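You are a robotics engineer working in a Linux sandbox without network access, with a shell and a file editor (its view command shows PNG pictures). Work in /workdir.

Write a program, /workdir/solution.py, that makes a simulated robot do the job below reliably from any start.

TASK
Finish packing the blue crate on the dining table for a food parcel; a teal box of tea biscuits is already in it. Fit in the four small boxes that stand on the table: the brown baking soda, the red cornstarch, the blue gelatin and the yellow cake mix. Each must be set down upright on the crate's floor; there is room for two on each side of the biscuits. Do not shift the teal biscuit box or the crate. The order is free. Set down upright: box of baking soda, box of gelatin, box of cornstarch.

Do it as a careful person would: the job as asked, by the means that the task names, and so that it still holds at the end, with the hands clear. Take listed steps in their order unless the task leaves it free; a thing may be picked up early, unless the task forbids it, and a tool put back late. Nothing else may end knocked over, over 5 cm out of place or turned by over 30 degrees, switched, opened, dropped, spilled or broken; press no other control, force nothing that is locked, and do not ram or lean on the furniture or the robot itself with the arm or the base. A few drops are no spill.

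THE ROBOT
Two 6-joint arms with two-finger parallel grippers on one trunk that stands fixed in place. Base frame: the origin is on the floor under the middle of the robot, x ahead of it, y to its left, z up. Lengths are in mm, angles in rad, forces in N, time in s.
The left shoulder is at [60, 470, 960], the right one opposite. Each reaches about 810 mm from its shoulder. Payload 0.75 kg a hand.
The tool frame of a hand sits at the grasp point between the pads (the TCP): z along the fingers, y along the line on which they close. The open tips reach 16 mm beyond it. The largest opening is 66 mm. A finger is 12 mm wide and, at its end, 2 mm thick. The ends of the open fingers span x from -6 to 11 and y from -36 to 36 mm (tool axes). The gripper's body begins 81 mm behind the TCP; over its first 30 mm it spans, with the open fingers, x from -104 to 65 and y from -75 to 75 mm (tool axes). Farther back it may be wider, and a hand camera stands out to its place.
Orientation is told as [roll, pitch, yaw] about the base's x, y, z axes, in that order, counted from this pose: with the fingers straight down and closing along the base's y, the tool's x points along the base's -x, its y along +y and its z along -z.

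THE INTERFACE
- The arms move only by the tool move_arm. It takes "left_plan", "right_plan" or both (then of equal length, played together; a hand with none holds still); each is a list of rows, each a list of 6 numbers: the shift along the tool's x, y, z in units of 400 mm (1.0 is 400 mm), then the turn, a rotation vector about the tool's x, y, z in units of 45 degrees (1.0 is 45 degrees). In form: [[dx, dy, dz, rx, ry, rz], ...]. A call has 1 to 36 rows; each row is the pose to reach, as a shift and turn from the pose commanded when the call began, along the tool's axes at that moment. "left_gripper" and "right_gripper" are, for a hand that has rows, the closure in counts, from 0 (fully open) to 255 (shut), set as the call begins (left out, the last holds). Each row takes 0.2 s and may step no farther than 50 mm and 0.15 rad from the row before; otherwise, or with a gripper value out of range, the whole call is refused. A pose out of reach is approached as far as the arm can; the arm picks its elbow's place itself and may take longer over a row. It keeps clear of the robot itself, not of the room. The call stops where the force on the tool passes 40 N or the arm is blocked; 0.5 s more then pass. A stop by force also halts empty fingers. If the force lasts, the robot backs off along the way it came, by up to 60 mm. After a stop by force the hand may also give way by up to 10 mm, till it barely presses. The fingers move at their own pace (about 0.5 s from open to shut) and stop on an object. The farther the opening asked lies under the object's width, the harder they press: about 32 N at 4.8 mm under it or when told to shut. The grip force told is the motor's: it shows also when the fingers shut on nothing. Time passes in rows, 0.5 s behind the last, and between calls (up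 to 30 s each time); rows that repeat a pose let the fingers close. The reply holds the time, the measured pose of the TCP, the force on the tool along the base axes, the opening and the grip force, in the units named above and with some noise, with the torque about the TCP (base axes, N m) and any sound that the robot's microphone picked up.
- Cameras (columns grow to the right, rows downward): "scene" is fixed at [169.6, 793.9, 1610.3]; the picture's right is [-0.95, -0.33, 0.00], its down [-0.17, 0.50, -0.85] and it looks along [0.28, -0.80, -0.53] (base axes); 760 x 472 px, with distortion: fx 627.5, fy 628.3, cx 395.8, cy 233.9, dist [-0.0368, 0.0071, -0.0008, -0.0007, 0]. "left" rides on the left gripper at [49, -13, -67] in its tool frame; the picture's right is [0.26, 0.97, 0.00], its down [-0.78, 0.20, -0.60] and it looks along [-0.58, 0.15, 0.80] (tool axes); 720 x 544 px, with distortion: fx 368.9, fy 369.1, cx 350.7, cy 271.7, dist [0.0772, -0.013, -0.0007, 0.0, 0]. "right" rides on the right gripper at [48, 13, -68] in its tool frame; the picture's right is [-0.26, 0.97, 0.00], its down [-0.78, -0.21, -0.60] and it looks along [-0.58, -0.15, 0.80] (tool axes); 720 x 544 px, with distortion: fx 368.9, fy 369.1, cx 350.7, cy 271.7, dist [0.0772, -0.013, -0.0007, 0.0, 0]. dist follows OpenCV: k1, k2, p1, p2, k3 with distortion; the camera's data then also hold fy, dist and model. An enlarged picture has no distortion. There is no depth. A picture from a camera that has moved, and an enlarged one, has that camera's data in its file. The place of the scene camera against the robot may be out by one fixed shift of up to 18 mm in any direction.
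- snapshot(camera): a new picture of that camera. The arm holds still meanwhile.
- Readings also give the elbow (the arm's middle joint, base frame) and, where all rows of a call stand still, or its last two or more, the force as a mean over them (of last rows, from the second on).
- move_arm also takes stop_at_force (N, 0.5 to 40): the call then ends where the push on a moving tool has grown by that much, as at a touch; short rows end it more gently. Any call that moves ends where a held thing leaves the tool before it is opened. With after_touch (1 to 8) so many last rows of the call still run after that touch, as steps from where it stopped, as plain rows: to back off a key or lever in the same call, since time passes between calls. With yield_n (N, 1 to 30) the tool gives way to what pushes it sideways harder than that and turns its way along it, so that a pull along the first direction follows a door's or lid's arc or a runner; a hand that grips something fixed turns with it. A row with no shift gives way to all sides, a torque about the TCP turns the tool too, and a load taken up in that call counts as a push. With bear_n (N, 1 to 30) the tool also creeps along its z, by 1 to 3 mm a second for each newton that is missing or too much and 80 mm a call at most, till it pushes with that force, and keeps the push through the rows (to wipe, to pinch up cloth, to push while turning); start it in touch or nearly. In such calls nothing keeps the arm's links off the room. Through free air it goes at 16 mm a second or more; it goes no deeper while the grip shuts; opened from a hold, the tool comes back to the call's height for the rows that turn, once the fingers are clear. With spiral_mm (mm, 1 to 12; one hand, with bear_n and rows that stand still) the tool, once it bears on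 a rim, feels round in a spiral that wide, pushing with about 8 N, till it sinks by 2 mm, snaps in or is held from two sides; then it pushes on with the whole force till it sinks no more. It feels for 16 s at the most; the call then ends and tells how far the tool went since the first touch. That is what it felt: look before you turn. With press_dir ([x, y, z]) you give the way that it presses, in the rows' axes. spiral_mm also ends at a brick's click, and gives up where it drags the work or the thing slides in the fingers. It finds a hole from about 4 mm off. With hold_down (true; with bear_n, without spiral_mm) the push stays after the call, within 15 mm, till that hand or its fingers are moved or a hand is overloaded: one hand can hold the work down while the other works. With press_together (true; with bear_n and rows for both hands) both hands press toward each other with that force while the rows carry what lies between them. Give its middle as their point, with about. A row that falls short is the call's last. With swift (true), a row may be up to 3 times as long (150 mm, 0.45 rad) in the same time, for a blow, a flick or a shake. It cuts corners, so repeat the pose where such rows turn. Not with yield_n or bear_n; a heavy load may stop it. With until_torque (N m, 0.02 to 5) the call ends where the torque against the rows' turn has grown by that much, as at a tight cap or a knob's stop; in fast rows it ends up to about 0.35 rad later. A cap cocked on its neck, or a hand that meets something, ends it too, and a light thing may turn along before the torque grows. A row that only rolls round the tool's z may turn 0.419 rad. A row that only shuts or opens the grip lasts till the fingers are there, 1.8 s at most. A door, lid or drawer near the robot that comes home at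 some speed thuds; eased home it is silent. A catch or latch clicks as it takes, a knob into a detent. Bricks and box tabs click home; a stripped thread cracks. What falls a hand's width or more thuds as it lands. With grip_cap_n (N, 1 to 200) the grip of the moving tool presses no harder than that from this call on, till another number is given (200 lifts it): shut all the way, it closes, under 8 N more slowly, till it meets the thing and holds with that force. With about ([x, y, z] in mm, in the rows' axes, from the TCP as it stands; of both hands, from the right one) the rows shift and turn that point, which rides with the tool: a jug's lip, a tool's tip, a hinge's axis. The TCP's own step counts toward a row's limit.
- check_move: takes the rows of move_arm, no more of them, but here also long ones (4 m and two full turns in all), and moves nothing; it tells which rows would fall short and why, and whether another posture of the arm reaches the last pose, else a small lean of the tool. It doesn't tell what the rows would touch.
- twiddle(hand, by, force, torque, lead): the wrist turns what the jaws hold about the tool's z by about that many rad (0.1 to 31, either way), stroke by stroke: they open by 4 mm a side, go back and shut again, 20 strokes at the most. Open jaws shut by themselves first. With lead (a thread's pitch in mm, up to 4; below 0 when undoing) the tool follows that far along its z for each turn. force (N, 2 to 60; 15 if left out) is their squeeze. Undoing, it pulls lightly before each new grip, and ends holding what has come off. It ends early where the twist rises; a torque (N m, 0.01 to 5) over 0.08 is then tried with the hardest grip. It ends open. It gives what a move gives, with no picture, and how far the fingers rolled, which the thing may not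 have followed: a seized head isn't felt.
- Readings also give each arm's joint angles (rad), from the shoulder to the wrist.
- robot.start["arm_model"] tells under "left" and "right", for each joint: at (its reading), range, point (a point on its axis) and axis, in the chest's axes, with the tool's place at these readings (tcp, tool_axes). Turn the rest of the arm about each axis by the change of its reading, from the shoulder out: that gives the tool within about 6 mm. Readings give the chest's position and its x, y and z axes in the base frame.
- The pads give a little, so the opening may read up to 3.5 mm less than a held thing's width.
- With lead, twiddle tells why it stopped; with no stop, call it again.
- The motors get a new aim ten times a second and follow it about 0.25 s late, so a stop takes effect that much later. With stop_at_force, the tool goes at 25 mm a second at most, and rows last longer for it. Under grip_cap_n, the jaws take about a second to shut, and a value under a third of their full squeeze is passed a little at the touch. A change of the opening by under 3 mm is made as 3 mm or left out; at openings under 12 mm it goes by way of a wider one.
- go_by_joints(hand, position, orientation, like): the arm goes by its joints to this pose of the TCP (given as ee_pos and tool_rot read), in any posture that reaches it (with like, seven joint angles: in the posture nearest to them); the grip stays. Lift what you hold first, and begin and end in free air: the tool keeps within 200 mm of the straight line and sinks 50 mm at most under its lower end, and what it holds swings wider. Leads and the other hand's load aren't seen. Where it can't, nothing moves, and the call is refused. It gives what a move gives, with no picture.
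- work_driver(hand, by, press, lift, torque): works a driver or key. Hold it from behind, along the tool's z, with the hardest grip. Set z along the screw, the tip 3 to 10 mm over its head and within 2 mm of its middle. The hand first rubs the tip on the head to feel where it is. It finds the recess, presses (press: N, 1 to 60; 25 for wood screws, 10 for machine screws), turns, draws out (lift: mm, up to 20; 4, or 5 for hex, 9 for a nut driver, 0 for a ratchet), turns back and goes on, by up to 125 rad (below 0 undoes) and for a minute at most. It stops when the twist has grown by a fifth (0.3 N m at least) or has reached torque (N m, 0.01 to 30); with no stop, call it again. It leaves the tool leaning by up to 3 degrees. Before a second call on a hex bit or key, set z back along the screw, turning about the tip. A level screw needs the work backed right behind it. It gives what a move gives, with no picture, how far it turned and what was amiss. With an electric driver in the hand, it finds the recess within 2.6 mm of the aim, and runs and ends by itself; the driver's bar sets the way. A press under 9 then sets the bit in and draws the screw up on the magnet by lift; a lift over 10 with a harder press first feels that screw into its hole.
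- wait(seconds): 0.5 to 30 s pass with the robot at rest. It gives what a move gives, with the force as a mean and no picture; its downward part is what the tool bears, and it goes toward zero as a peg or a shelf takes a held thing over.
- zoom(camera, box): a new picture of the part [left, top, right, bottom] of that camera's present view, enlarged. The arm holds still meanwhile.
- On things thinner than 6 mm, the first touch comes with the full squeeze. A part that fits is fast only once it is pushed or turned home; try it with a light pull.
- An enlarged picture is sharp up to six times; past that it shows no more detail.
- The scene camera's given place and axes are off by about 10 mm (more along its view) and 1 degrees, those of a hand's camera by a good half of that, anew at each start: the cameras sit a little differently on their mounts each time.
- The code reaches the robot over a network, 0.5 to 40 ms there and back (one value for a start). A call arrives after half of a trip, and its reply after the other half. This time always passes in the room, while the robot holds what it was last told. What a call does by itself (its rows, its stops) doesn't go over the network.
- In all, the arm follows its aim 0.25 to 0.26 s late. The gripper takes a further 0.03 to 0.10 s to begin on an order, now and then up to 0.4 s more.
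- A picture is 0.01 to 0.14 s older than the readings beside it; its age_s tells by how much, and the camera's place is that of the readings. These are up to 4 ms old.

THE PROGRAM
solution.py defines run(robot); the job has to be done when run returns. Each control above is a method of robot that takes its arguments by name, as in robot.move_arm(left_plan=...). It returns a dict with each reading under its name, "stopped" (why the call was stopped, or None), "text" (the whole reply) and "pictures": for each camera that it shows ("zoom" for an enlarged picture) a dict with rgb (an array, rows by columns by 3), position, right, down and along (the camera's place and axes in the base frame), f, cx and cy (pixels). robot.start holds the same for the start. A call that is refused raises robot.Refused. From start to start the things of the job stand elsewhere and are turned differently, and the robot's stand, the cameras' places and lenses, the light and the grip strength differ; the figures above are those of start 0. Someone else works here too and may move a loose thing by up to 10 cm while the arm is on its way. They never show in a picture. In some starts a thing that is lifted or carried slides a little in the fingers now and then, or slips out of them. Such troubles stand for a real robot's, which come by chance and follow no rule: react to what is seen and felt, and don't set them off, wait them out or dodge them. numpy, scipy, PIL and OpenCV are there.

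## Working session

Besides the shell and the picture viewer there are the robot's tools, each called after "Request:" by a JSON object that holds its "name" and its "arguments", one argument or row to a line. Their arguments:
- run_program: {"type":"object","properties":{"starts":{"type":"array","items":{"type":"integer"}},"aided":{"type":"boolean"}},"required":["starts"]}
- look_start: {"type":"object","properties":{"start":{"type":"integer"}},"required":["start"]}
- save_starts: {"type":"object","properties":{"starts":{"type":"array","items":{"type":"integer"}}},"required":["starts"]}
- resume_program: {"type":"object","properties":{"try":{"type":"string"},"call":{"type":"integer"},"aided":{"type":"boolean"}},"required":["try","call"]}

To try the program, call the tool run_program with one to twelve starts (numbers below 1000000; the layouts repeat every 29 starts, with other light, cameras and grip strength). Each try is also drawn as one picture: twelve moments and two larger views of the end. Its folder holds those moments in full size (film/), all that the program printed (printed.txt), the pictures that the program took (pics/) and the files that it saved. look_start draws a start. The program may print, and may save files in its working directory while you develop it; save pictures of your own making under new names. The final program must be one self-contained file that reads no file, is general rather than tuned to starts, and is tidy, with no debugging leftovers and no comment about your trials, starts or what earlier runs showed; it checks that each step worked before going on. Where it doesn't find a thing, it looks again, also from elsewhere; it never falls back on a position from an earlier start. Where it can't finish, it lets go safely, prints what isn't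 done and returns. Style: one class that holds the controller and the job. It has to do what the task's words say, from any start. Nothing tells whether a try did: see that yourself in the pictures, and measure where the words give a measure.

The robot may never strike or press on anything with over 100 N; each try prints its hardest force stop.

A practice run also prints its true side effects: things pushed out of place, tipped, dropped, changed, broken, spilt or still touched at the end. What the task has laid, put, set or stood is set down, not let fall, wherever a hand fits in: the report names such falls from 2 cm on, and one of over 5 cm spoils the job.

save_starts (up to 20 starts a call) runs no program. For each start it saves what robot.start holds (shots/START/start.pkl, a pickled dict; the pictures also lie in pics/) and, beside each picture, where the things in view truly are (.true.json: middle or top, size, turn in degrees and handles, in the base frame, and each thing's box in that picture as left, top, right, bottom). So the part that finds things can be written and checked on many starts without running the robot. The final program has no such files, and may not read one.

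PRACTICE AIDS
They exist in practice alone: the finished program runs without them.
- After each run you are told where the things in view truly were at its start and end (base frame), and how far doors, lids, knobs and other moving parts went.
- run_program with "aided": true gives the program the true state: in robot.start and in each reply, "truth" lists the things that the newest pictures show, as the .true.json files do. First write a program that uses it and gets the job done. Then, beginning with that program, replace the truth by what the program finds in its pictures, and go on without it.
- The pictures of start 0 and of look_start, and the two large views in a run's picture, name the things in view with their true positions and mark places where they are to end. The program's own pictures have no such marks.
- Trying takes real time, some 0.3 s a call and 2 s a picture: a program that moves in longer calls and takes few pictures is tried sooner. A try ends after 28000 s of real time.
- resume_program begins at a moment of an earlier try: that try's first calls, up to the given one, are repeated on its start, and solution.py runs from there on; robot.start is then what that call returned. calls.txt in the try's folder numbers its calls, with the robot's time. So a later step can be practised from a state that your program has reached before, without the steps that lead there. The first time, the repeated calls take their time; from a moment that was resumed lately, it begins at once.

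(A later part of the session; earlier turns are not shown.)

```bash
cd /workdir/runs/007_start3; cut -c1-210 log.txt | head -150
```

```text
  1  drive left 25 to [ 330.6  104.6 1121.7] miss [1.7 2.  2.2] max 2.2 q [-55.    0.7  81.6   4.5  69.8  -9. ] bias [-0.3  0.1  0.2 -0.  -0.1 -0.4] F [ 10.  -14.3   7.5] w 66.0
  3  drive left 25 to [ 523.4  318.7 1099.6] miss [-1.3 -1.  -0.2] max 1.3 q [ -2.3  21.2  63.2 -42.   92.6  83.6] bias [-0.4  0.  -0.1  0.6 -0.2 -0.3] F [-19.    0.   -7.9] w 66.0
  5  drive left 25 to [ 343.3  330.  1129.3] miss [-2.6  3.3 -1.2] max 3.3 q [ -4.  -24.4 110.4 -37.1  75.7  66.5] bias [-1.   0.5 -0.6  0.8 -0.4 -0.9] F [10.8 -0.9  7.8] w 66.0
  7  drive right 25 to [ 337.1 -151.5 1109.8] miss [ 0.4 -0.1  1.5] max 1.5 q [ 54.9   3.7  77.6 -12.8  85.6  44.6] bias [0.1 0.  0.2 0.  0.  0.1] F [0.6 0.  6.2] w 66.0
  9  drive right 25 to [ 524.3 -328.2 1079.2] miss [-1.2 -1.7 -1.4] max 1.7 q [  6.3  22.2  60.   26.3  94.1 -79.6] bias [ 0.4  0.  -0.3 -0.5  0.1  0.4] F [-19.6  -0.4  -8.9] w 66.0
 11  drive right 25 to [ 354.6 -347.7 1113.8] miss [ 0.  -1.5  1. ] max 1.5 q [ 10.1 -22.4 107.   20.5  74.  -45.3] bias [ 0.6  0.1 -0.2 -0.5 -0.1  0.5] F [10.5  0.8  6.9] w 66.0
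 13    adopt crate merit 176 l:0.79/150 l:0.68/168 r:0.89/117 r:0.85/142 r:0.76/168 s:0.91/144 l:0.68/155 at [ 531.4 -103.   803.7] yaw -0 tilt 0.1 ERR [ 1.4 -3.  -1.3] -0.1
 13    adopt cake mix merit 221 s:0.90/146 l:0.89/149 l:0.91/77 l:0.88/183 r:0.86/162 r:0.84/76 r:0.80/74 at [503.3  66.7 823.9] yaw 86 tilt 0.0 ERR [-0.1  1.6 -0.1] -0.2
 13    adopt gelatin merit 195 s:0.87/186 l:0.91/112 l:0.77/37 l:0.89/162 r:0.73/39 r:0.81/174 r:0.81/159 at [635.3 218.  824. ] yaw 104 tilt 0.0 ERR [ 0.1  2.7 -0.2] 0.0
 13    adopt baking soda merit 188 s:0.88/171 l:0.87/85 l:0.89/99 l:0.76/144 r:0.89/180 r:0.84/118 at [ 557.4 -341.1  823.8] yaw 0 tilt 0.0 ERR [ 1.1 -0.7 -0.1] 0.1
 13    adopt cornstarch merit 92 s:0.65/186 l:0.88/21 l:0.84/123 l:0.85/86 r:0.90/119 at [ 461.3 -426.   823.7] yaw 95 tilt 0.0 ERR [ 1.3 -1.7 -0.1] 0.7
 13    follow biscuits s:0.91/45 l:0.91/53 l:0.92/36 l:0.87/32 r:0.92/53 r:0.92/66 r:0.92/49 at [ 530.1 -100.4  792.7] yaw 0 tilt 0.1 ERR [ 0.3  0.1 -0.1] 0.1
 13 CHOOSE  cake mix right lean 64 from [502.7  68.1 823.8] 86 to [604.3 -40.6 828. ] -0 packs True cost 9.8 2.0s
 14  drive left 25 to [ 351.2  340.2 1118.2] miss [3.1 0.1 2.4] max 3.1 q [ -8.6 -22.7 107.4 -25.9  73.4  52.5] bias [-1.2  0.3 -0.2  1.1 -0.  -1.1] F [-7.5  3.5 -3.6] w 66.0
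 15  drive right 25 to [502.   58.7 948.6] miss [-2.   7.5  3.2] max 7.5 q [ 40.   49.1  54.8  66.6  44.6 -83.4] bias [ 0.  -0.5  1.4  0.7  0.1 -1. ] F [-16.9 -14.6   1.8] w 66.0
 18    follow crate s:0.79/81 l:0.55/100 at [ 529.8 -100.6  803.9] yaw 0 tilt 0.1 ERR [-0.2 -0.6 -1.1] 0.0
 18    follow gelatin s:0.90/175 l:0.89/94 r:0.86/129 at [635.2 217.6 823.6] yaw 104 tilt 0.0 ERR [ 0.7  2.3 -0.2] -0.1
 18    adopt cake mix merit 99 s:0.89/154 l:0.90/186 r:0.87/24 at [502.9  68.2 823.8] yaw 86 tilt 0.0 ERR [ 0.5  1.9 -0. ] 0.0
 19  drive right 1 to [502.3  58.7 948.6] miss [-2.5 -1.  -4.1] max 4.1 q [ 39.1  48.6  56.8  67.9  45.6 -85.3] bias [ 0.  -0.6  1.2  0.8 -0.4 -1.1] F [20.  17.4 -4. ] w 66.0
 20  drive right 3 to [502.3  58.7 921.8] miss [ 1.7 -3.2  3. ] max 3.2 q [ 38.9  49.7  59.   71.6  43.3 -90.4] bias [ 0.3 -0.1  0.6  0.7 -0.1 -0.9] F [2.3 1.5 4.5] w 66.0
 21  drive right 1 to [502.3  58.7 921.8] miss [-2.7  2.4  0.2] max 2.7 q [ 39.4  50.6  57.7  71.3  44.  -89.9] bias [ 0.1 -0.2  0.8  0.8 -0.2 -1. ] F [-18.9 -13.8   3.2] w 66.0
 22  drive right 1 to [502.3  58.7 921.8] miss [ 0.3 -0.8 -2.9] max 2.9 q [ 39.1  50.7  58.3  71.8  43.6 -90.6] bias [ 0.1 -0.4  0.6  0.5 -0.1 -0.7] F [13.1 10.1 -2. ] w 66.0
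 23  drive right 1 to [502.3  58.7 921.8] miss [-0.   0.5  2.1] max 2.1 q [ 39.1  50.6  57.4  71.1  44.3 -89.6] bias [ 0.1 -0.5  1.1  0.7 -0.4 -1. ] F [-1.4 -0.7 -7.2] w 66.0
 24  drive right 6 to [502.3  58.7 876.8] miss [ 0.7 -0.5  0.7] max 0.7 q [ 39.2  54.3  59.7  77.6  41.7 -98.5] bias [ 0.1 -0.3  0.7  0.2  0.1 -0.2] F [ 0.6 -0.2  4.7] w 66.0
 26    follow crate l:0.53/94 at [ 529.4 -100.7  803.9] yaw 0 tilt 0.1 ERR [-0.6 -0.7 -1.1] 0.0
 26    follow gelatin l:0.90/94 r:0.78/21 at [635.1 217.6 823.6] yaw 104 tilt 0.0 ERR [ 0.7  2.3 -0.3] -0.1
 26    adopt cake mix merit 52 l:0.87/179 r:0.87/25 at [502.3  67.3 823.9] yaw 86 tilt 0.0 ERR [-0.1  1.  -0. ] -0.3
 27  fingers right 0 42.7
 28  drive right 3 to [501.8  58.4 900. ] miss [ -4.7  -4.1 -17.6] max 19.2 q [ 39.2  53.2  59.8  73.4  42.9 -93.3] bias [ 0.1 -1.3  0.3  0.5 -0.3 -0.3] F [ -0.5   1.6 -12.8] w 42.7
 29  drive right 3 to [501.8  58.4 900. ] miss [ 2.8 -0.2  1.9] max 3.4 q [ 39.2  52.   59.3  74.3  41.9 -93.6] bias [ 0.1 -1.3  0.4  0.2  0.1 -0.1] F [ 18.7  14.9 -11.2] w 42.7
 32    follow crate s:0.87/66 l:0.57/97 at [ 529.5 -100.7  803.9] yaw 0 tilt 0.1 ERR [-0.5 -0.7 -1.1] 0.2
 32    adopt cake mix merit 66 s:0.87/132 l:0.79/176 r:0.77/23 at [507.6  66.1 850. ] yaw 85 tilt 1.2 ERR [ 1.1 -1.  -0.9] 0.0
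 32    follow gelatin s:0.90/147 l:0.89/93 r:0.91/33 at [635.3 217.3 823.7] yaw 104 tilt 0.1 ERR [ 0.9  2.1 -0.3] -0.2
 32   hold cake mix pads [ 0.9  0.9 42.7] lean 62.8 y axis [ 0.1 57.3  0. ]
 32 CHOOSE held cake mix right lean 63 from [507.   66.6 850.5] 85 to [603.8 -55.7 828. ] 0 packs True cost 7.7 1.6s
 33  drive left 25 to [ 355.8  338.8 1131.5] miss [-1.9 -1.5 -0.8] max 1.9 q [ -5.2 -26.  111.8 -34.6  68.8  56.7] bias [-1.   0.3 -0.3  1.1 -0.2 -1. ] F [ 9.9 -1.5  7.1] w 66.0
   !! 34 move_arm stopped in row 7 (right hand): the force on the tool passed its limit at 40 N (the readings are from after the stop); the commanded pose is now the measured one ['stops so far: 1, the hardest 
 34 TROUBLE the right arm was stopped: stopped in row 7 (right hand): the force on the tool passed its limit at 40 N (the readings are from after the stop); the commanded pose is now the measured one
 34  drive right 46 to [595.5 -54.9 999. ] miss [-101.7  118.   -86.5] max 183.1 q [ 39.1  51.3  56.4  66.1  44.8 -83.3] bias [ 0.1 -1.3  0.4  0.2  0.1 -0.1] F [4.3 2.4 1.2] w 42.7
 34 LET GO right ['at [502.1  62.3 861.6] yaw 85 tilt 3.1 ']
   !! 35 move_arm None ['stops so far: 1, the hardest at 40 N']
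 35  fingers right 55.0 54.7
   !! 36 move_arm None ['stops so far: 1, the hardest at 40 N']
 36  drive right 4 to [502.6  55.6 944.3] miss [-2.  -0.7 14.1] max 14.1 q [ 39.2  46.8  56.6  64.   45.5 -79.2] bias [ 0.1  0.2 -0.6 -0.3  0.6  0.2] F [ 1.3  1.5 -7.7] w 54.7
   !! 37 move_arm None ['stops so far: 1, the hardest at 40 N']
 37  fingers right 66.0 65.8
   !! 38 move_arm None ['stops so far: 1, the hardest at 40 N']
 38  drive left 25 to [ 345.2  331.3 1129.1] miss [ 0.2 -1.4 -2.7] max 2.7 q [ -5.2 -23.3 109.4 -36.1  75.2  63.7] bias [-0.8 -0.3  0.1  1.  -0.7 -0.6] F [-9.7 -0.8 -8.5] w 66.0
   !! 39 move_arm None ['stops so far: 1, the hardest at 40 N']
 39  drive right 25 to [ 355.9 -348.2 1115.1] miss [-5.1 -2.7  2.1] max 5.1 q [  9.  -23.9 108.2  22.   73.4 -45. ] bias [ 0.9  1.  -1.1 -1.1  0.3  0.4] F [10.8  2.9  4.8] w 65.8
   !! 40 go_by_joints None ['stops so far: 1, the hardest at 40 N']
 43    follow crate s:0.91/144 l:0.76/147 r:0.78/163 at [ 529.8 -101.1  803.8] yaw 0 tilt 0.1 ERR [-0.2 -1.1 -1.2] 0.1
 43    follow baking soda s:0.88/171 l:0.77/146 r:0.84/122 at [ 556.8 -341.8  823.6] yaw -0 tilt 0.0 ERR [ 1.1 -0.8 -0.1] -0.0
 43    follow cornstarch s:0.88/127 l:0.89/45 at [ 460.9 -426.7  823.6] yaw 95 tilt 0.0 ERR [ 1.1 -1.7 -0.1] 0.6
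 43    follow gelatin s:0.86/186 l:0.88/165 r:0.84/156 at [635.6 217.2 823.5] yaw 104 tilt 0.1 ERR [ 0.8  2.2 -0.3] -0.1
 43    adopt cake mix merit 97 s:0.90/146 l:0.88/183 r:0.78/50 at [498.   57.  823.6] yaw 82 tilt 0.0 ERR [ 1.1  1.8 -0.1] -0.3
 43 CHOOSE  cake mix right lean 55 from [498.   57.  823.6] 82 to [604.3 -55.6 827.8] 0 packs True cost 9.8 2.0s
   !! 44 move_arm None ['stops so far: 1, the hardest at 40 N']
 44  drive left 25 to [ 349.8  338.7 1118.9] miss [ 3.6  1.7 -0.4] max 3.6 q [ -8.5 -22.5 107.8 -26.5  73.8  54.1] bias [-1.  -0.6  0.2  0.9 -0.4 -0.7] F [-9.3  1.8 -8.9] w 66.0
   !! 45 move_arm None ['stops so far: 1, the hardest at 40 N']
 45  drive right 25 to [496.8  49.  938.7] miss [ 1.2  0.4 -9.4] max 9.4 q [ 40.9  46.5  58.2  52.2  42.1 -70.1] bias [-0.  -0.9  0.6  0.7 -0.1 -0.8] F [-15.2 -14.4   1.8] w 65.8
 48    follow crate s:0.77/84 l:0.57/99 at [ 529.8 -100.8  803.7] yaw 0 tilt 0.1 ERR [-0.2 -0.8 -1.3] 0.1
 48    follow gelatin s:0.90/151 l:0.89/78 r:0.87/121 at [635.7 217.4 823.4] yaw 104 tilt 0.1 ERR [ 0.9  2.3 -0.3] -0.1
 48    adopt cake mix merit 102 s:0.90/138 l:0.89/184 r:0.90/44 at [497.9  56.3 823.5] yaw 82 tilt 0.0 ERR [ 1.2  1.2 -0. ] -0.2
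   !! 49 move_arm None ['stops so far: 1, the hardest at 40 N']
 49  drive right 2 to [496.7  48.3 919.9] miss [-3.2 -1.5 -8.8] max 8.8 q [ 40.9  46.7  61.8  55.9  40.  -75.1] bias [-0.1 -1.1 -0.2  0.7  0.3 -0.5] F [11.3  8.6 -1.2] w 65.8
   !! 50 move_arm None ['stops so far: 1, the hardest at 40 N']
 50  drive right 2 to [496.7  48.3 919.9] miss [ 0.2 -0.1  2.3] max 2.3 q [ 40.7  46.7  59.9  55.4  41.2 -73.9] bias [-0.1 -1.1  0.3  0.9 -0.2 -1.1] F [-1.5  0.8 -7.4] w 65.8
   !! 51 move_arm None ['stops so far: 1, the hardest at 40 N']
 51  drive right 6 to [496.7  48.3 874.9] miss [ 3.8 -1.5  2.3] max 3.8 q [ 40.5  50.4  62.2  61.8  37.6 -82.9] bias [ 0.1 -1.2  0.6  0.9 -0.2 -0.7] F [3.  2.1 4.7] w 65.8
   !! 52 move_arm None ['stops so far: 1, the hardest at 40 N']
 52  drive right 1 to [496.7  48.3 874.9] miss [-1.2 -0.8 -4. ] max 4.0 q [ 40.9  50.4  63.1  62.   37.1 -82.7] bias [ 0.1 -1.3  0.2  0.7  0.2 -0.5] F [11.3  8.3 -1.9] w 65.8
 54    follow crate l:0.55/95 at [ 529.7 -100.9  803.6] yaw 0 tilt 0.1 ERR [-0.3 -0.9 -1.4] 0.2
 54    follow gelatin l:0.89/73 r:0.73/11 at [635.6 217.4 823.3] yaw 104 tilt 0.1 ERR [ 0.8  2.3 -0.3] -0.1
 54    adopt cake mix merit 53 l:0.88/180 r:0.88/24 at [497.8  55.5 823.5] yaw 82 tilt 0.0 ERR [ 1.   0.3 -0.1] -0.2
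   !! 55 move_arm None ['stops so far: 1, the hardest at 40 N']
 55  drive right 1 to [496.6  47.4 874.9] miss [-1.1 -0.1 -0.5] max 1.1 q [ 40.6  50.3  62.4  61.6  38.3 -82. ] bias [ 0.1 -1.4  0.4  0.9 -0.3 -0.8] F [-0.4  1.7 -8.2] w 65.8
   !! 56 move_arm None ['stops so far: 1, the hardest at 40 N']
 56  fingers right 0 42.2
   !! 57 move_arm None ['stops so far: 1, the hardest at 40 N']
 57  drive right 3 to [496.3  47.1 901.2] miss [ -1.7  -3.1 -11.9] max 12.7 q [ 40.5  48.7  62.1  58.5  39.7 -78.8] bias [ 0.2 -1.6 -0.   0.7 -0.3 -0.3] F [  2.9   2.7 -13.3] w 42.2
 60    follow crate s:0.86/77 l:0.57/96 at [ 529.7 -100.8  803.6] yaw 0 tilt 0.1 ERR [-0.3 -0.8 -1.4] 0.2
 60    adopt cake mix merit 59 s:0.87/112 l:0.78/174 r:0.77/22 at [497.9  50.7 835.6] yaw 82 tilt 0.8 ERR [ 2.3 -1.3 -1. ] -0.2
 60    follow gelatin s:0.89/139 l:0.89/72 r:0.91/21 at [635.7 217.3 823.3] yaw 104 tilt 0.1 ERR [ 1.   2.2 -0.3] -0.1
 60   hold cake mix pads [ 0.3  1.1 43.1] lean 54.8 y axis [-0.4 57.3  0.1]
 60 CHOOSE held cake mix right lean 55 from [497.5  51.2 836.2] 82 to [604.  -55.7 827.7] 0 packs True cost 7.7 1.6s
   !! 61 move_arm None ['stops so far: 1, the hardest at 40 N']
 61  drive left 25 to [ 355.9  338.8 1131.5] miss [-2.1 -0.8 -1.4] max 2.1 q [ -5.3 -26.1 111.8 -34.3  68.6  56.7] bias [-0.7 -0.5  0.1  0.7 -0.4 -0.6] F [10.7 -1.2  7.1] w 66.0
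   !! 62 move_arm None ['stops so far: 1, the hardest at 40 N']
   !! 63 move_arm None ['stops so far: 1, the hardest at 40 N']
 63  drive right 46 to [ 596.3  -54.8 1000.3] miss [-5.3  3.  -0.2] max 6.6 q [ 48.1  45.3  46.7 -45.7  54.8  63.7] bias [ 0.  -1.3 -0.2 -0.3 -0.3 -0.1] F [-18.2 -22.2  -6.5] w 42.2
 66    follow crate s:0.82/105 l:0.74/123 at [ 529.3 -100.6  803.7] yaw 0 tilt 0.1 ERR [-0.7 -0.6 -1.3] 0.3
 66    adopt cake mix merit 67 s:0.87/114 l:0.85/148 r:0.80/23 at [599.9 -51.7 948.1] yaw -0 tilt 1.6 ERR [ 1.6 -1.1  0.4] -1.0
 66    follow baking soda l:0.82/62 at [ 557.1 -341.5  823.6] yaw 0 tilt 0.0 ERR [ 1.8 -0.9 -0. ] 0.0
 66    follow gelatin l:0.90/26 at [635.5 217.3 823.3] yaw 104 tilt 0.1 ERR [ 1.2  2.  -0.3] -0.1
 66    follow cornstarch l:0.89/44 at [ 461.2 -426.8  823.5] yaw 95 tilt 0.0 ERR [ 1.9 -2.2 -0.1] 0.6
 66   hold cake mix pads [-0.4 -0.1 42.5] lean 54.7 y axis [-0.8 57.3 -0.3]
   !! 67 move_arm None ['stops so far: 1, the hardest at 40 N']
 67  drive right 2 to [595.1 -55.6 987.5] miss [-1.5  1.6 -0.5] max 2.4 q [ 47.9  45.4  49.2 -47.8  52.8  65.6] bias [-0.  -1.2 -0.3 -0.7 -0.2 -0.1] F [1.2 4.1 3.6] w 42.2
   !! 68 move_arm None ['stops so far: 1, the hardest at 40 N']
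 68  drive right 1 to [595.1 -55.6 987.5] miss [ 0.3 -1.6 -0.7] max 2.0 q [ 47.8  45.5  49.6 -48.8  53.   66. ] bias [ 0.  -1.3 -0.6 -0.3 -0.2 -0.3] F [-2.8 -2.5  0. ] w 42.2
   !! 69 move_arm None ['stops so far: 1, the hardest at 40 N']
 69  drive right 5 to [595.1 -55.6 949.5] miss [-0.2  0.8  1.8] max 2.1 q [ 47.8  47.1  53.1 -51.2  49.3  70.4] bias [ 0.1 -1.4 -0.1 -0.9 -0.3  0.5] F [-2.8 -4.3  1.5] w 42.2
   !! 70 move_arm None ['stops so far: 1, the hardest at 40 N']
 70  drive right 7 to [595.1 -55.6 893.5] miss [-0.7  0.8 -2.6] max 2.7 q [ 47.9  50.8  58.1 -58.3  44.1  80.9] bias [ 0.  -1.4 -0.4 -0.6  0.1  0. ] F [3.8 4.5 0.8] w 42.2
 73    follow crate s:0.78/131 l:0.60/118 r:0.92/17 at [ 528.9 -100.5  803.6] yaw 0 tilt 0.1 ERR [-1.1 -0.5 -1.4] 0.3
 73    adopt cake mix merit 39 s:0.88/69 l:0.88/68 r:0.76/23 at [602.6 -53.6 838.7] yaw 1 tilt 1.0 ERR [ 1.7 -0.1  0. ] -0.3
 73    follow baking soda l:0.77/25 at [ 557.  -341.5  823.6] yaw 0 tilt 0.0 ERR [ 2.1 -1.1 -0. ] 0.1
 73    follow gelatin l:0.90/47 at [635.4 217.3 823.3] yaw 104 tilt 0.1 ERR [ 1.5  1.8 -0.3] -0.1
 73    follow cornstarch l:0.89/13 at [ 461.1 -426.9  823.6] yaw 95 tilt 0.0 ERR [ 2.3 -2.5 -0.1] 0.6
 73   hold cake mix pads [-0.2 -0.7 42.8] lean 55.0 y axis [-0.6 57.3 -0.8]
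   !! 74 move_arm None ['stops so far: 1, the hardest at 40 N']
 74  drive right 1 to [594.9 -55.9 889.8] miss [-0.6 -0.1  3.1] max 3.4 q [ 48.2  50.9  57.6 -58.9  45.4  80.5] bias [-0.1 -1.2 -0.4 -0.6 -0.2  0.2] F [-15.  -18.4   0.3] w 42.2
   !! 75 move_arm None ['stops so far: 1, the hardest at 40 N']
 75  drive right 2 to [594.9 -55.9 876.8] miss [1.3 1.9 2.4] max 3.1 q [ 48.   52.1  58.2 -60.8  43.5  83.4] bias [-0.1 -1.2 -0.4 -0.6 -0.2  0.2] F [ 7.  10.8  3.3] w 42.2
 75 LET GO right ['at [604.4 -53.2 827.1] yaw 1 tilt 0.8 ']
   !! 76 move_arm None ['stops so far: 1, the hardest at 40 N']
 76  fingers right 55.0 55.2
   !! 77 move_arm None ['stops so far: 1, the hardest at 40 N']
 77  drive right 7 to [595.7 -54.6 938.7] miss [ 0.9 -1.7  3.9] max 3.9 q [ 47.8  47.2  55.5 -54.8  47.4  74.6] bias [ 0.1 -0.9 -0.7 -0.4  0.   0.1] F [ 3.9  2.7 -7.6] w 55.2
   !! 78 move_arm None ['stops so far: 1, the hardest at 40 N']
 78  fingers right 66.0 66.0
   !! 79 move_arm None ['stops so far: 1, the hardest at 40 N']
 79  drive left 25 to [ 345.2  331.3 1129.1] miss [-0.3  0.2  0.3] max 0.3 q [ -4.7 -24.  109.8 -36.4  74.9  64.3] bias [-0.9 -0.5  0.2  1.  -0.6 -0.7] F [-3.4  0.5 -0.6] w 66.0
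   !! 80 move_arm None ['stops so far: 1, the hardest at 40 N']
   !! 81 move_arm None ['stops so far: 1, the hardest at 40 N']
 81  drive right 25 to [ 355.8 -348.1 1115. ] miss [-2.  -1.   4.4] max 4.4 q [ 10.2 -23.5 107.2  20.5  73.1 -44.5] bias [-0.  -0.3 -0.5 -0.  -0.  -0.1] F [11.1  3.5  5.6] w 66.0
 84    follow crate s:0.87/144 l:0.75/154 r:0.76/145 at [ 529.1 -100.7  803.6] yaw 0 tilt 0.1 ERR [-0.9 -0.7 -1.4] 0.3
 84    follow baking soda s:0.88/171 l:0.77/146 r:0.84/110 at [ 557.2 -341.7  823.5] yaw 0 tilt 0.1 ERR [ 2.  -1.1 -0.1] 0.1
 84    follow cornstarch s:0.88/127 l:0.90/44 at [ 461.4 -427.2  823.5] yaw 95 tilt 0.0 ERR [ 2.3 -2.5 -0. ] 0.6
 84    follow gelatin s:0.86/186 l:0.89/160 r:0.85/178 at [635.5 217.4 823.3] yaw 104 tilt 0.1 ERR [ 1.3  2.  -0.3] -0.0
 84    adopt cake mix merit 74 s:0.92/59 l:0.88/117 r:0.80/150 at [603.7 -52.9 827.5] yaw 1 tilt 0.0 ERR [ 1.5  0.7 -0.1] 0.4
 84 CHOOSE  cornstarch right lean 45 from [ 461.4 -427.1  823.5] 95 to [ 604.2 -145.3  827.5] 0 packs True cost 7.3 0.6s
   !! 85 move_arm None ['stops so far: 1, the hardest at 40 N']
 85  drive left 25 to [ 328.3  320.1 1145. ] miss [-0.9  0.7 -4.5] max 4.5 q [  0.8 -22.9 111.7 -50.6  83.   82. ] bias [-0.7 -0.6 -0.2  0.5 -0.5 -0.3] F [ 2.8 -2.3  3.9] w 66.0
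   !! 86 move_arm None ['stops so far: 1, the hardest at 40 N']
 86  drive right 25 to [ 462.  -433.5  939.8] miss [ 1.2 -0.2  0.4] max 1.2 q [ -14.1   20.4   97.    42.2   82.6 -122. ] bias [-0.1 -0.3 -0.2  0.2  0.  -0.3] F [-12.6   4.2  -0.1] w 66.0
 89    follow crate l:0.75/67 r:0.84/60 at [ 529.3 -100.5  803.7] yaw 0 tilt 0.1 ERR [-0.7 -0.5 -1.3] 0.3
 89    follow baking soda s:0.89/178 l:0.87/149 r:0.87/136 at [ 557.4 -341.4  823.7] yaw 0 tilt 0.1 ERR [ 2.1 -1.  -0.1] 0.1
 89    adopt cornstarch merit 84 s:0.90/127 l:0.86/159 r:0.93/37 at [ 462.1 -425.7  823.7] yaw 94 tilt 0.0 ERR [ 2.9 -1.2 -0. ] 0.3
 89    follow gelatin r:0.72/73 at [635.5 217.5 823.4] yaw 104 tilt 0.1 ERR [ 1.3  1.9 -0.3] -0.1
 89    follow cake mix r:0.77/86 at [603.7 -52.9 827.7] yaw 1 tilt 0.0 ERR [ 1.5  0.6 -0. ] 0.4
   !! 90 move_arm None ['stops so far: 1, the hardest at 40 N']
 90  drive right 3 to [ 462.6 -432.   919.3] miss [-0.8 -0.  -2.4] max 2.4 q [ -14.1   22.3   99.3   43.    79.5 -125.2] bias [ 0.  -0.5 -0.6  0.1  0.4  0.4] F [ 2.4 -1.2  5.9] w 66.0
   !! 91 move_arm None ['stops so far: 1, the hardest at 40 N']
 91  drive right 5 to [ 462.6 -432.   874.3] miss [ 0.6 -0.1  2. ] max 2.0 q [ -13.9   26.7  100.8   44.    75.  -129.1] bias [-0.  -0.3 -0.4  0.2  0.2  0.3] F [ 2.5 -1.   5.1] w 66.0
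 93    follow crate l:0.76/69 at [ 529.2 -100.4  803.7] yaw 0 tilt 0.1 ERR [-0.8 -0.4 -1.3] 0.2
 93    follow baking soda l:0.86/149 r:0.87/42 at [ 557.4 -341.3  823.6] yaw 0 tilt 0.1 ERR [ 2.2 -0.9 -0.1] 0.1
 93    adopt cornstarch merit 45 l:0.86/158 r:0.90/27 at [ 461.7 -425.9  823.6] yaw 94 tilt 0.0 ERR [ 2.6 -1.5 -0.1] 0.4
   !! 94 move_arm None ['stops so far: 1, the hardest at 40 N']
```

View /workdir/runs/007_start3/film.png

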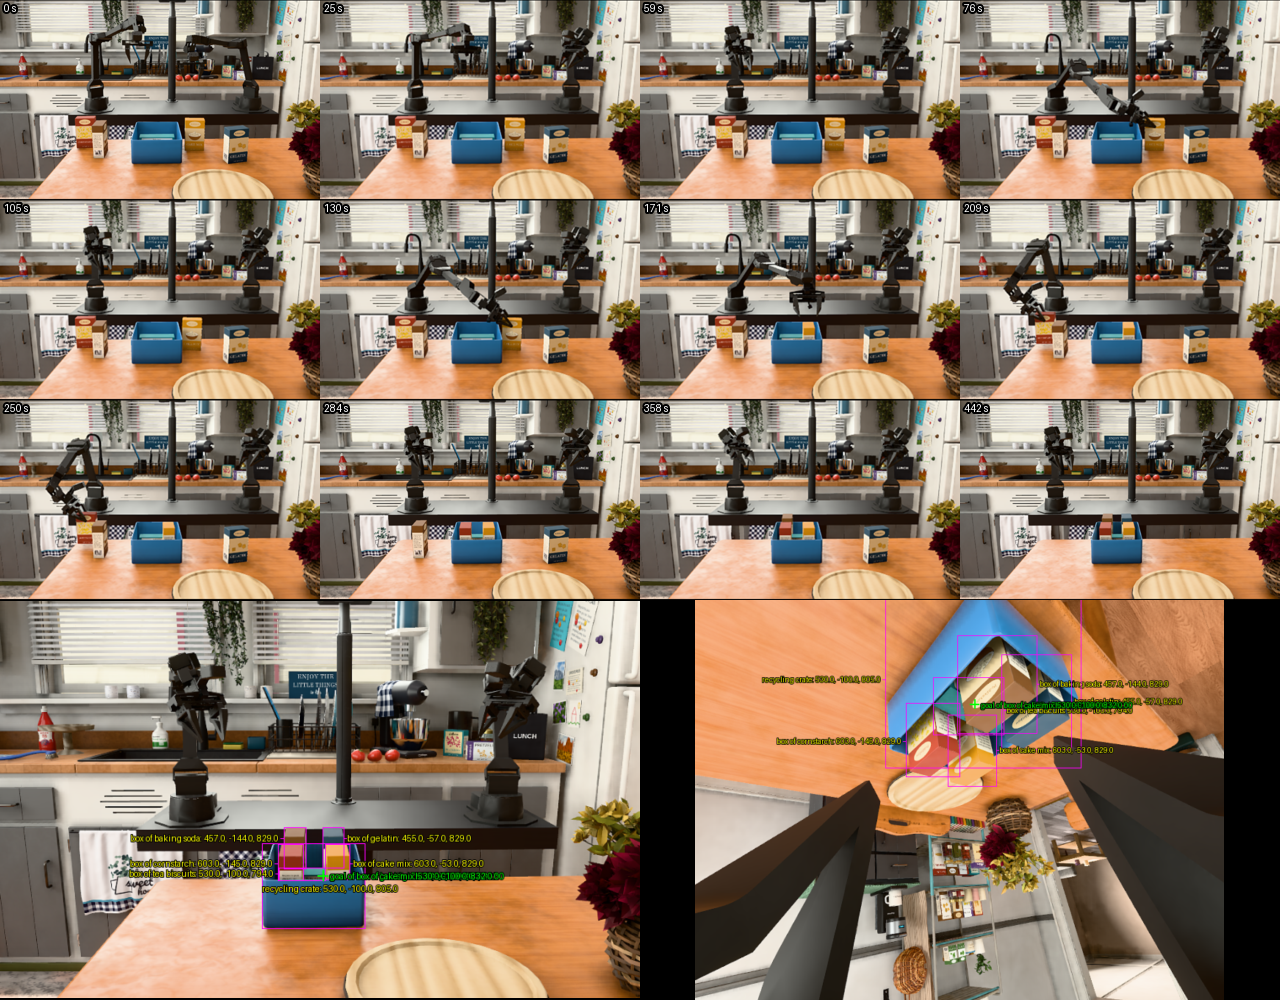

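```bash
cd /workdir/runs/007_start3; cut -c1-190 log.txt | tail -n +150 | grep -v "stops so far: 1, the hardest at 40 N'\]$\|follow" | head -75; tail -1 log.txt; python - <<'E'
import pickle
c=pickle.load(open('calls.pkl','rb'))
for k in (28,29,34): print(k,c[k][2]['text'][:1500].split('truth')[0])
E
```

```text
 94  fingers right 0 44.2
 95  drive right 3 to [ 463.  -432.2  900.9] miss [-4.4 -1.1 -8.2] max 8.9 q [ -13.9   25.1   99.9   42.6   77.7 -125.7] bias [-0.  -1.2 -0.4  0.7  0.3 -0. ] F [  1.    0.8 -12.6] w 44.2
 98    adopt cornstarch merit 68 s:0.84/123 l:0.83/164 r:0.87/26 at [ 458.8 -428.   840.5] yaw 94 tilt 2.0 ERR [ 2.7 -2.6 -0.2] 0.4
 98   hold cornstarch pads [-0.3  0.1 41.5] lean 45.1 y axis [ 0.2 57.3 -0.4]
 98 CHOOSE held cornstarch right lean 45 from [ 458.4 -427.5  840.4] 94 to [ 604.  -145.1  827.6] 0 packs True cost 5.0 0.5s
 99  drive left 25 to [ 351.3  333.8 1136. ] miss [-0.5  0.3 -0.1] max 0.5 q [ -2.8 -26.  112.3 -40.1  70.5  63.8] bias [-0.8 -0.6 -0.2  0.5 -0.5 -0.4] F [6.6 2.3 1.6] w 66.0
   !! 100 move_arm stopped in row 11 (right hand): the held thing left the tool; the commanded pose is now the measured one ['stops so far: 1, the hardest at 40 N', 'stopped in row 11 (right
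100 TROUBLE the right arm was stopped: stopped in row 11 (right hand): the held thing left the tool; the commanded pose is now the measured one
100  drive right 46 to [ 597.4 -145.  1000. ] miss [-133.  -269.8  -10.3] max 334.8 q [ -12.6   16.6   92.7   43.6   85.8 -111.8] bias [-0.  -1.2 -0.4  0.7  0.3 -0. ] F [-3.7  0.9 -2.1] w 5.
100 LET GO right ['at [ 471.  -414.9  937.6] yaw 90 tilt 1.5 ']
101  fingers right 55.0 55.2
102  fingers right 66.0 66.0
103  drive right 25 to [ 355.8 -348.1 1115.1] miss [-4.6  1.7 11.7] max 11.7 q [ 10.6 -24.5 107.2  20.8  72.8 -44. ] bias [-0.5  0.2 -0.1  0.9  0.4 -0.6] F [10.5  0.4  6.8] w 66.0
107    adopt cornstarch merit 42 s:0.84/131 l:0.81/70 at [ 462.5 -420.8  823.7] yaw 92 tilt 0.0 ERR [ 2.2 -3.3 -0.1] -0.4
107 CHOOSE  cornstarch right lean 45 from [ 462.5 -420.8  823.7] 92 to [ 604.2 -145.2  827.7] 0 packs True cost 7.2 0.6s
108  drive left 25 to [ 328.5  320.2 1144.8] miss [ 2.9 -0.6 -1.5] max 2.9 q [  0.9 -22.  110.8 -51.2  83.2  82.5] bias [-0.8 -1.3  0.2  0.6 -0.6 -0.5] F [-9.5 -2.4 -8. ] w 66.0
109  drive right 25 to [ 462.7 -427.2  939.8] miss [-2.1 -0.3 -4.2] max 4.2 q [ -13.7   19.3   99.8   43.7   79.8 -120.7] bias [ 0.1 -0.2 -0.3  0.1  0.1  0.1] F [-13.5   4.6   0.3] w 66.0
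112    adopt cornstarch merit 88 s:0.90/122 l:0.88/157 r:0.92/42 at [ 462.6 -419.   823.7] yaw 92 tilt 0.0 ERR [ 2.3 -1.6 -0. ] -0.5
113  drive right 2 to [ 462.7 -425.3  919.3] miss [-0.1  0.2 -1.4] max 1.4 q [ -13.3   21.2  100.8   44.3   77.2 -122.9] bias [ 0.  -0.5 -0.2  0.2  0.2  0.3] F [ 1.5 -1.7  5.9] w 66.0
114  drive right 5 to [ 462.7 -425.3  874.3] miss [-0.9  1.   0.2] max 1.0 q [ -13.2   25.6  103.4   46.    72.  -128.1] bias [-0.1 -0.3 -0.4  0.1  0.4  0.4] F [ 3.8 -0.5  5.5] w 66.0
116    adopt cornstarch merit 49 l:0.88/158 r:0.91/30 at [ 462.5 -418.3  823.6] yaw 92 tilt 0.0 ERR [ 2.2 -0.9 -0.1] -0.4
117  fingers right 0 44.2
118  drive right 3 to [ 462.1 -424.1  899.1] miss [-3.9 -1.1 -8. ] max 8.8 q [ -13.3   24.   102.4   44.7   74.9 -124.6] bias [-0.1 -1.4 -0.2  0.6  0.2 -0.1] F [  1.    1.2 -13.4] w 43.9
121    adopt cornstarch merit 69 s:0.87/113 l:0.84/161 r:0.87/26 at [ 459.2 -420.5  840.7] yaw 92 tilt 1.4 ERR [ 3.  -2.1 -0. ] 0.5
121   hold cornstarch pads [ 0.8  0.1 39.8] lean 45.2 y axis [ 0.2 57.3  0. ]
121 CHOOSE held cornstarch right lean 45 from [ 458.8 -420.2  840.5] 92 to [ 604.1 -145.2  827.6] 0 packs True cost 5.0 0.5s
122  drive left 25 to [ 351.3  333.8 1136. ] miss [-0.1  0.8 -0.8] max 0.8 q [ -2.5 -25.9 112.2 -40.4  70.8  64.2] bias [-1.1 -1.4  0.1  0.9 -0.8 -0.9] F [9.6 2.1 5.6] w 66.0
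125  drive right 46 to [ 598.5 -145.1  998.2] miss [-3.  -0.6 -1. ] max 4.3 q [ 39.1  33.3  63.9 -34.2  51.1  53.9] bias [ 0.1 -1.2 -0.2 -0.3 -0.2  0.3] F [-17.1 -15.   -6.6] w 43.9
128    adopt cornstarch merit 67 s:0.85/110 l:0.85/156 r:0.87/26 at [ 600.9 -145.7  945.9] yaw 0 tilt 1.2 ERR [ 2.7 -1.5  0.2] 0.2
128   hold cornstarch pads [ 0.6  0.1 39.9] lean 45.2 y axis [ 0.5 57.3 -0.1]
129  drive right 2 to [ 598.2 -144.9  986.1] miss [-0.6  1.  -0.5] max 1.1 q [ 39.5  34.1  65.3 -36.6  49.3  56.3] bias [ 0.  -1.4 -0.1 -0.5 -0.2  0.3] F [2.5 1.9 2.4] w 43.9
130  drive right 5 to [ 598.2 -144.9  948.1] miss [-1.3 -0.   0.6] max 1.6 q [ 39.5  35.5  70.  -40.6  44.4  62. ] bias [-0.1 -1.2 -0.3 -0.3 -0.2 -0.1] F [2.4 1.8 2.7] w 43.9
131  drive right 7 to [ 598.2 -144.9  892.1] miss [-0.5  0.2  0.4] max 0.9 q [ 39.5  39.6  74.3 -47.2  38.1  70.4] bias [-0.1 -1.1 -0.7  0.1  0.2 -0.5] F [1.4 1.6 2.8] w 43.9
134    adopt cornstarch merit 47 s:0.88/87 l:0.84/82 r:0.87/26 at [ 603.4 -144.4  841.7] yaw 0 tilt 0.6 ERR [ 2.4 -0.3 -0. ] 0.5
134   hold cornstarch pads [ 0.5  0.  39.8] lean 45.2 y axis [ 0.6 57.3 -0.4]
135  drive right 1 to [ 598.  -144.8  888.1] miss [ 0.5 -1.3  1.5] max 1.7 q [ 39.4  40.2  73.3 -46.6  39.   70. ] bias [-0.  -1.1 -0.5 -0.2 -0.1 -0.2] F [-15.4 -13.3  -0.8] w 43.9
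136  drive right 2 to [ 598.  -144.8  875.1] miss [ 1.3 -0.2  2.7] max 2.9 q [ 39.4  41.2  74.1 -48.6  37.3  72. ] bias [-0.  -1.1 -0.5 -0.2 -0.1 -0.2] F [3.2 2.  4.5] w 44.2
136 LET GO right ['at [ 605.3 -145.   827.5] yaw 1 tilt 0.3 ']
137  fingers right 55.0 55.2
138  drive right 7 to [ 599.2 -144.6  939.9] miss [0.3 0.4 3.3] max 3.3 q [ 39.4  36.2  70.1 -41.5  43.3  62. ] bias [-0.  -1.  -0.3 -0.3 -0.1  0.3] F [-0.4  0.4 -8.1] w 55.2
139  fingers right 66.0 66.0
140  drive right 25 to [ 355.8 -348.1 1115.1] miss [-1.  -1.2  1.2] max 1.2 q [ 10.2 -23.2 107.7  20.6  72.8 -44.7] bias [-0.1 -0.6 -0.4 -0.   0.   0.2] F [11.7  4.3  4.8] w 66.0
143    adopt cornstarch merit 68 s:0.91/59 l:0.83/105 r:0.86/121 at [ 604.3 -145.3  827.7] yaw -0 tilt 0.0 ERR [ 2.1 -0.2 -0.1] -0.1
143 CHOOSE  baking soda right lean 0 from [ 557.8 -341.1  823.7] 0 to [ 455.6 -145.4  827.7] 0 packs True cost 4.7 0.3s
144  drive left 25 to [ 339.3  325.1 1142.9] miss [-1.2 -0.2 -0.9] max 1.2 q [ -0.1 -24.7 112.3 -48.   77.2  75.4] bias [-0.9 -1.4  0.2  0.6 -1.  -0.6] F [-8.6 -4.  -8. ] w 66.0
145  drive right 25 to [ 560.8 -341.1  939.5] miss [ 0.4 -1.5  1.3] max 1.5 q [14.3 34.3 62.1 -0.1 83.5 14.6] bias [-0.  -0.5 -0.5  0.1  0.   0. ] F [-20.6  -6.3  -4. ] w 66.0
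148    adopt baking soda merit 100 s:0.89/179 l:0.88/149 r:0.88/50 at [ 557.3 -341.   823.9] yaw -0 tilt 0.0 ERR [ 2.  -0.9 -0. ] -0.2
149  drive right 3 to [ 560.3 -341.   918.9] miss [-0.2 -0.5 -0.2] max 0.5 q [14.5 34.8 65.6  0.1 79.4 14.6] bias [-0.  -0.3 -0.9  0.   0.5  0. ] F [ 3.3 -0.5  5.8] w 66.0
150  drive right 5 to [ 560.3 -341.   873.9] miss [-0.4  1.1 -1.7] max 1.7 q [14.5 38.  69.2 -0.1 73.4 14.8] bias [-0.1 -0.7 -0.5  0.1  0.2 -0.1] F [0.2 0.2 4.4] w 66.0
152    adopt baking soda merit 44 l:0.82/119 r:0.89/72 at [ 557.2 -340.6  824. ] yaw -0 tilt 0.0 ERR [ 1.9 -0.6 -0. ] -0.0
153  fingers right 0 43.4
154  drive right 3 to [ 559.5 -340.3  894.9] miss [ -2.    0.4 -11.1] max 12.2 q [14.8 37.9 66.8 -0.2 77.1 15.1] bias [-0.2 -1.6 -0.1  0.1 -0.1 -0.2] F [  4.3   0.4 -11.5] w 43.4
157    adopt baking soda merit 74 s:0.83/150 l:0.85/125 r:0.84/66 at [ 555.  -341.1  837.3] yaw -0 tilt 1.6 ERR [ 1.7 -2.1 -0.7] -0.1
157   hold baking soda pads [-0.7  0.1 34.1] lean 0.3 y axis [ 0.4 57.3 -0. ]
157 CHOOSE held baking soda right lean 0 from [ 555.  -341.1  837.3] -0 to [ 455.6 -145.2  827.9] 0 packs True cost 2.7 0.3s
158  drive left 25 to [ 334.6  324.4 1132.7] miss [-0.8  0.9  0.3] max 0.9 q [ -2.9 -23.3 109.7 -41.6  79.6  73.5] bias [-1.1 -1.3  0.   0.8 -1.  -0.7] F [-6.1 -0.3 -6.1] w 66.0
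160  drive right 46 to [ 458.  -145.1  994.2] miss [ 0.5 -2.1  3.5] max 3.7 q [38.8 32.9 53.6  0.5 93.5 39.2] bias [ 0.1 -1.3 -0.1 -0.2 -0.3 -0.1] F [-18.6 -16.  -11.2] w 43.4
163    adopt baking soda merit 85 s:0.89/111 l:0.86/165 r:0.85/66 at [ 455.3 -146.8  951.6] yaw 0 tilt 0.6 ERR [ 1.1 -0.8  0.7] 0.4
163   hold baking soda pads [-0.8  0.2 33.9] lean 0.2 y axis [ 0.7 57.3 -0.1]
164  drive right 2 to [ 457.9 -145.1  981.8] miss [ 1.2 -0.4  0.8] max 1.9 q [39.2 33.1 56.2 -0.3 90.6 39.4] bias [ 0.1 -1.3 -0.   0.1 -0.2  0.2] F [2.  1.  2.5] w 43.4
165  drive right 5 to [ 457.9 -145.1  943.8] miss [-2.7  1.8  1.4] max 2.9 q [39.5 33.4 62.8  0.3 83.8 40.2] bias [-0.1 -1.1 -0.1 -0.1 -0.2 -0.2] F [1.7 1.7 3.5] w 43.4
166  drive right 1 to [ 457.9 -145.1  943.8] miss [ 1.9 -1.   0.5] max 2.6 q [39.1 33.5 62.9 -0.2 83.3 39.5] bias [ 0.1 -1.  -0.2  0.1  0.2  0.1] F [2.8 2.1 2.9] w 43.4
167  drive right 1 to [ 457.9 -145.1  943.8] miss [-2.  -0.3 -0.3] max 2.6 q [39.2 33.6 62.9  0.4 83.9 39.9] bias [ 0.1 -1.  -0.4 -0.1  0.1 -0. ] F [-12.6 -10.8  -6.9] w 43.4
168  drive right 1 to [ 457.9 -145.1  943.8] miss [ 0.3 -1.1 -0.2] max 1.6 q [39.2 33.6 62.7 -0.3 83.8 39.9] bias [ 0.1 -1.  -0.4  0.2  0.1 -0.1] F [-7.9 -7.4 -3.3] w 43.4
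169  drive right 7 to [ 457.9 -145.1  887.8] miss [-1.8  1.1 -0.8] max 1.8 q [39.5 36.1 69.5  0.1 74.6 39.8] bias [-0.1 -1.1 -0.5  0.1  0.2 -0.1] F [2.5 2.2 1.7] w 43.4
172    adopt baking soda merit 67 s:0.89/80 l:0.88/122 r:0.84/66 at [ 453.8 -144.2  840.8] yaw 0 tilt 0.0 ERR [ 0.5 -1.2 -0.2] 0.1
172   hold baking soda pads [-1.   0.3 34. ] lean 0.2 y axis [ 0.5 57.3 -0.1]
173  drive right 1 to [ 457.7 -145.   883.9] miss [ 0.1 -1.3 -0.2] max 1.5 q [39.1 36.4 69.6  0.  74.4 39.4] bias [ 0.  -1.2 -0.3  0.2 -0.1 -0. ] F [-3.  -1.9  1.7] w 43.4
174  drive right 2 to [ 457.7 -145.   870.9] miss [1.5 0.6 3. ] max 3.2 q [39.2 37.1 70.2  0.1 72.6 39.3] bias [ 0.  -1.2 -0.3  0.2 -0.1 -0. ] F [5.9 2.7 6.3] w 43.4
174 LET GO right ['at [ 457.1 -144.6  827.9] yaw 0 tilt 0.3 ']
175  fingers right 55.0 55.4
176  drive right 8 to [ 458.3 -143.3  939.8] miss [-1.2  0.3  2.1] max 2.1 q [39.1 33.6 63.   1.1 83.1 39.8] bias [ 0.1 -1.1 -0.2 -0.3 -0.3 -0.1] F [ 3.4  2.8 -7.8] w 55.4
177  fingers right 66.0 66.0
178  drive left 25 to [ 345.3  331.3 1129.1] miss [-0.3 -0.1 -0.1] max 0.3 q [ -5.1 -24.2 110.1 -36.2  74.3  64.3] bias [-1.1 -1.1 -0.1  0.8 -0.8 -0.8] F [10.8  0.6  6.4] w 66.0
179  drive right 25 to [ 355.8 -348.1 1115.1] miss [-1.4 -1.7  2.7] max 2.7 q [ 10.1 -23.5 107.7  20.5  72.6 -45. ] bias [-0.  -0.5 -0.3  0.1 -0.   0.1] F [10.4  2.4  7.1] w 66.0
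232 END 891s cpu 34s offsets [ 0.3  0.3 -0.4  0.4  0.8  0.9] [ 0.5  0.4 -0.8 -1.7  0.9 -2.3]
28 time_s: 77.9
left_ee_pos: [357.3, 337.7, 1123.9]
left_tool_rot: [0.007, -0.602, -1.004]
left_wrist_force: [-2.8, -0.1, -0.9]
left_mean force: [-2.01, -0.08, -0.49]
left_wrist_torque: [-0.01, 0.02, -0.02]
left_width: 66.0
left_grasp_force: 0.0
left_joint angles: [0.157, -0.394, 0.0, 1.871, 0.456, 1.265, -0.894]
left_elbow: [0.0, 480.1, 1259.9]
right_ee_pos: [505.5, 51.2, 886.1]
right_tool_rot: [0.166, -1.096, 1.302]
right_wrist_force: [-0.5, 1.6, -12.8]
right_mean force: [2.28, 3.64, -12.9]
right_wrist_torque: [0.03, -0.15, -0.41]
right_width: 42.7
right_grasp_force: 15.7
right_joint angles: [0.674, 0.922, 0.0, 1.054, 1.309, 0.737, -1.585]
right_elbow: [275.0, -298.8, 1093.9]
right joints allow a turn about the tool's z of: [4.538, -1.396]
chest position: [0.2, -0.1, 959.9]
chest axes: [[1.0, 0.0, -0.0001], [0.0, 1.0, 0.0], [0.0001, 0.0, 1.0]]
29 time_s: 79.4
left_ee_pos: [357.3, 337.8, 1123.8]
left_tool_rot: [0.007, -0.602, -1.004]
left_wrist_force: [-1.7, 0.7, -0.4]
left_mean force: [-1.87, -0.35, -0.33]
left_wrist_torque: [0.0, 0.0, 0.0]
left_width: 66.0
left_grasp_force: 0.0
left_joint angles: [0.157, -0.394, 0.0, 1.871, 0.456, 1.265, -0.894]
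left_elbow: [0.0, 478.9, 1259.9]
right_ee_pos: [511.6, 53.4, 905.4]
right_tool_rot: [0.127, -1.129, 1.318]
right_wrist_force: [18.7, 14.9, -11.2]
right_mean force: [15.1, 11.2, -11.47]
right_wrist_torque: [-0.11, 0.1, 0.43]
right_width: 42.7
right_grasp_force: 15.8
right_joint angles: [0.674, 0.901, 0.0, 1.045, 1.325, 0.719, -1.59]
right_elbow: [273.0, -299.9, 1100.0]
right joints allow a turn about the tool's z of: [4.538, -1.396]
chest position: [0.2, -0.1, 959.9]
chest axes: [[1.0, 0.0, -0.0001], [0.0, 1.0, 0.0], [0.0001, 0.0, 1.0]]
34 time_s: 88.9
left_ee_pos: [355.5, 335.3, 1132.6]
left_tool_rot: [-0.016, -0.754, -0.96]
left_wrist_force: [2.4, 0.1, 4.0]
left_wrist_torque: [0.16, 0.39, -0.22]
left_width: 66.0
left_grasp_force: 0.1
left_joint angles: [0.096, -0.456, 0.0, 1.95, 0.609, 1.187, -0.97]
left_elbow: [-18.0, 476.9, 1256.0]
right_ee_pos: [508.6, 52.2, 917.3]
right_tool_rot: [0.201, -1.07, 1.262]
right_wrist_force: [4.3, 2.4, 1.2]
right_wrist_torque: [-0.09, 0.17, 0.36]
right_width: 42.7
right_grasp_force: 15.2
right_joint angles: [0.674, 0.888, 0.0, 0.995, 1.183, 0.77, -1.41]
right_elbow: [271.0, -300.9, 1103.2]
right joints allow a turn about the tool's z of: [4.363, -1.571]
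chest position: [0.2, -0.1, 959.9]
chest axes: [[1.0, 0.0, -0.0001], [0.0, 1.0, 0.0], [0.0001, 0.0, 1.0]]
stops so far: 1, the hardest at 40 N
stopped in row 7 (right hand): the force on the tool passed its limit at 40 N (the readings are from after the stop); the commanded pose is now the measured one
```

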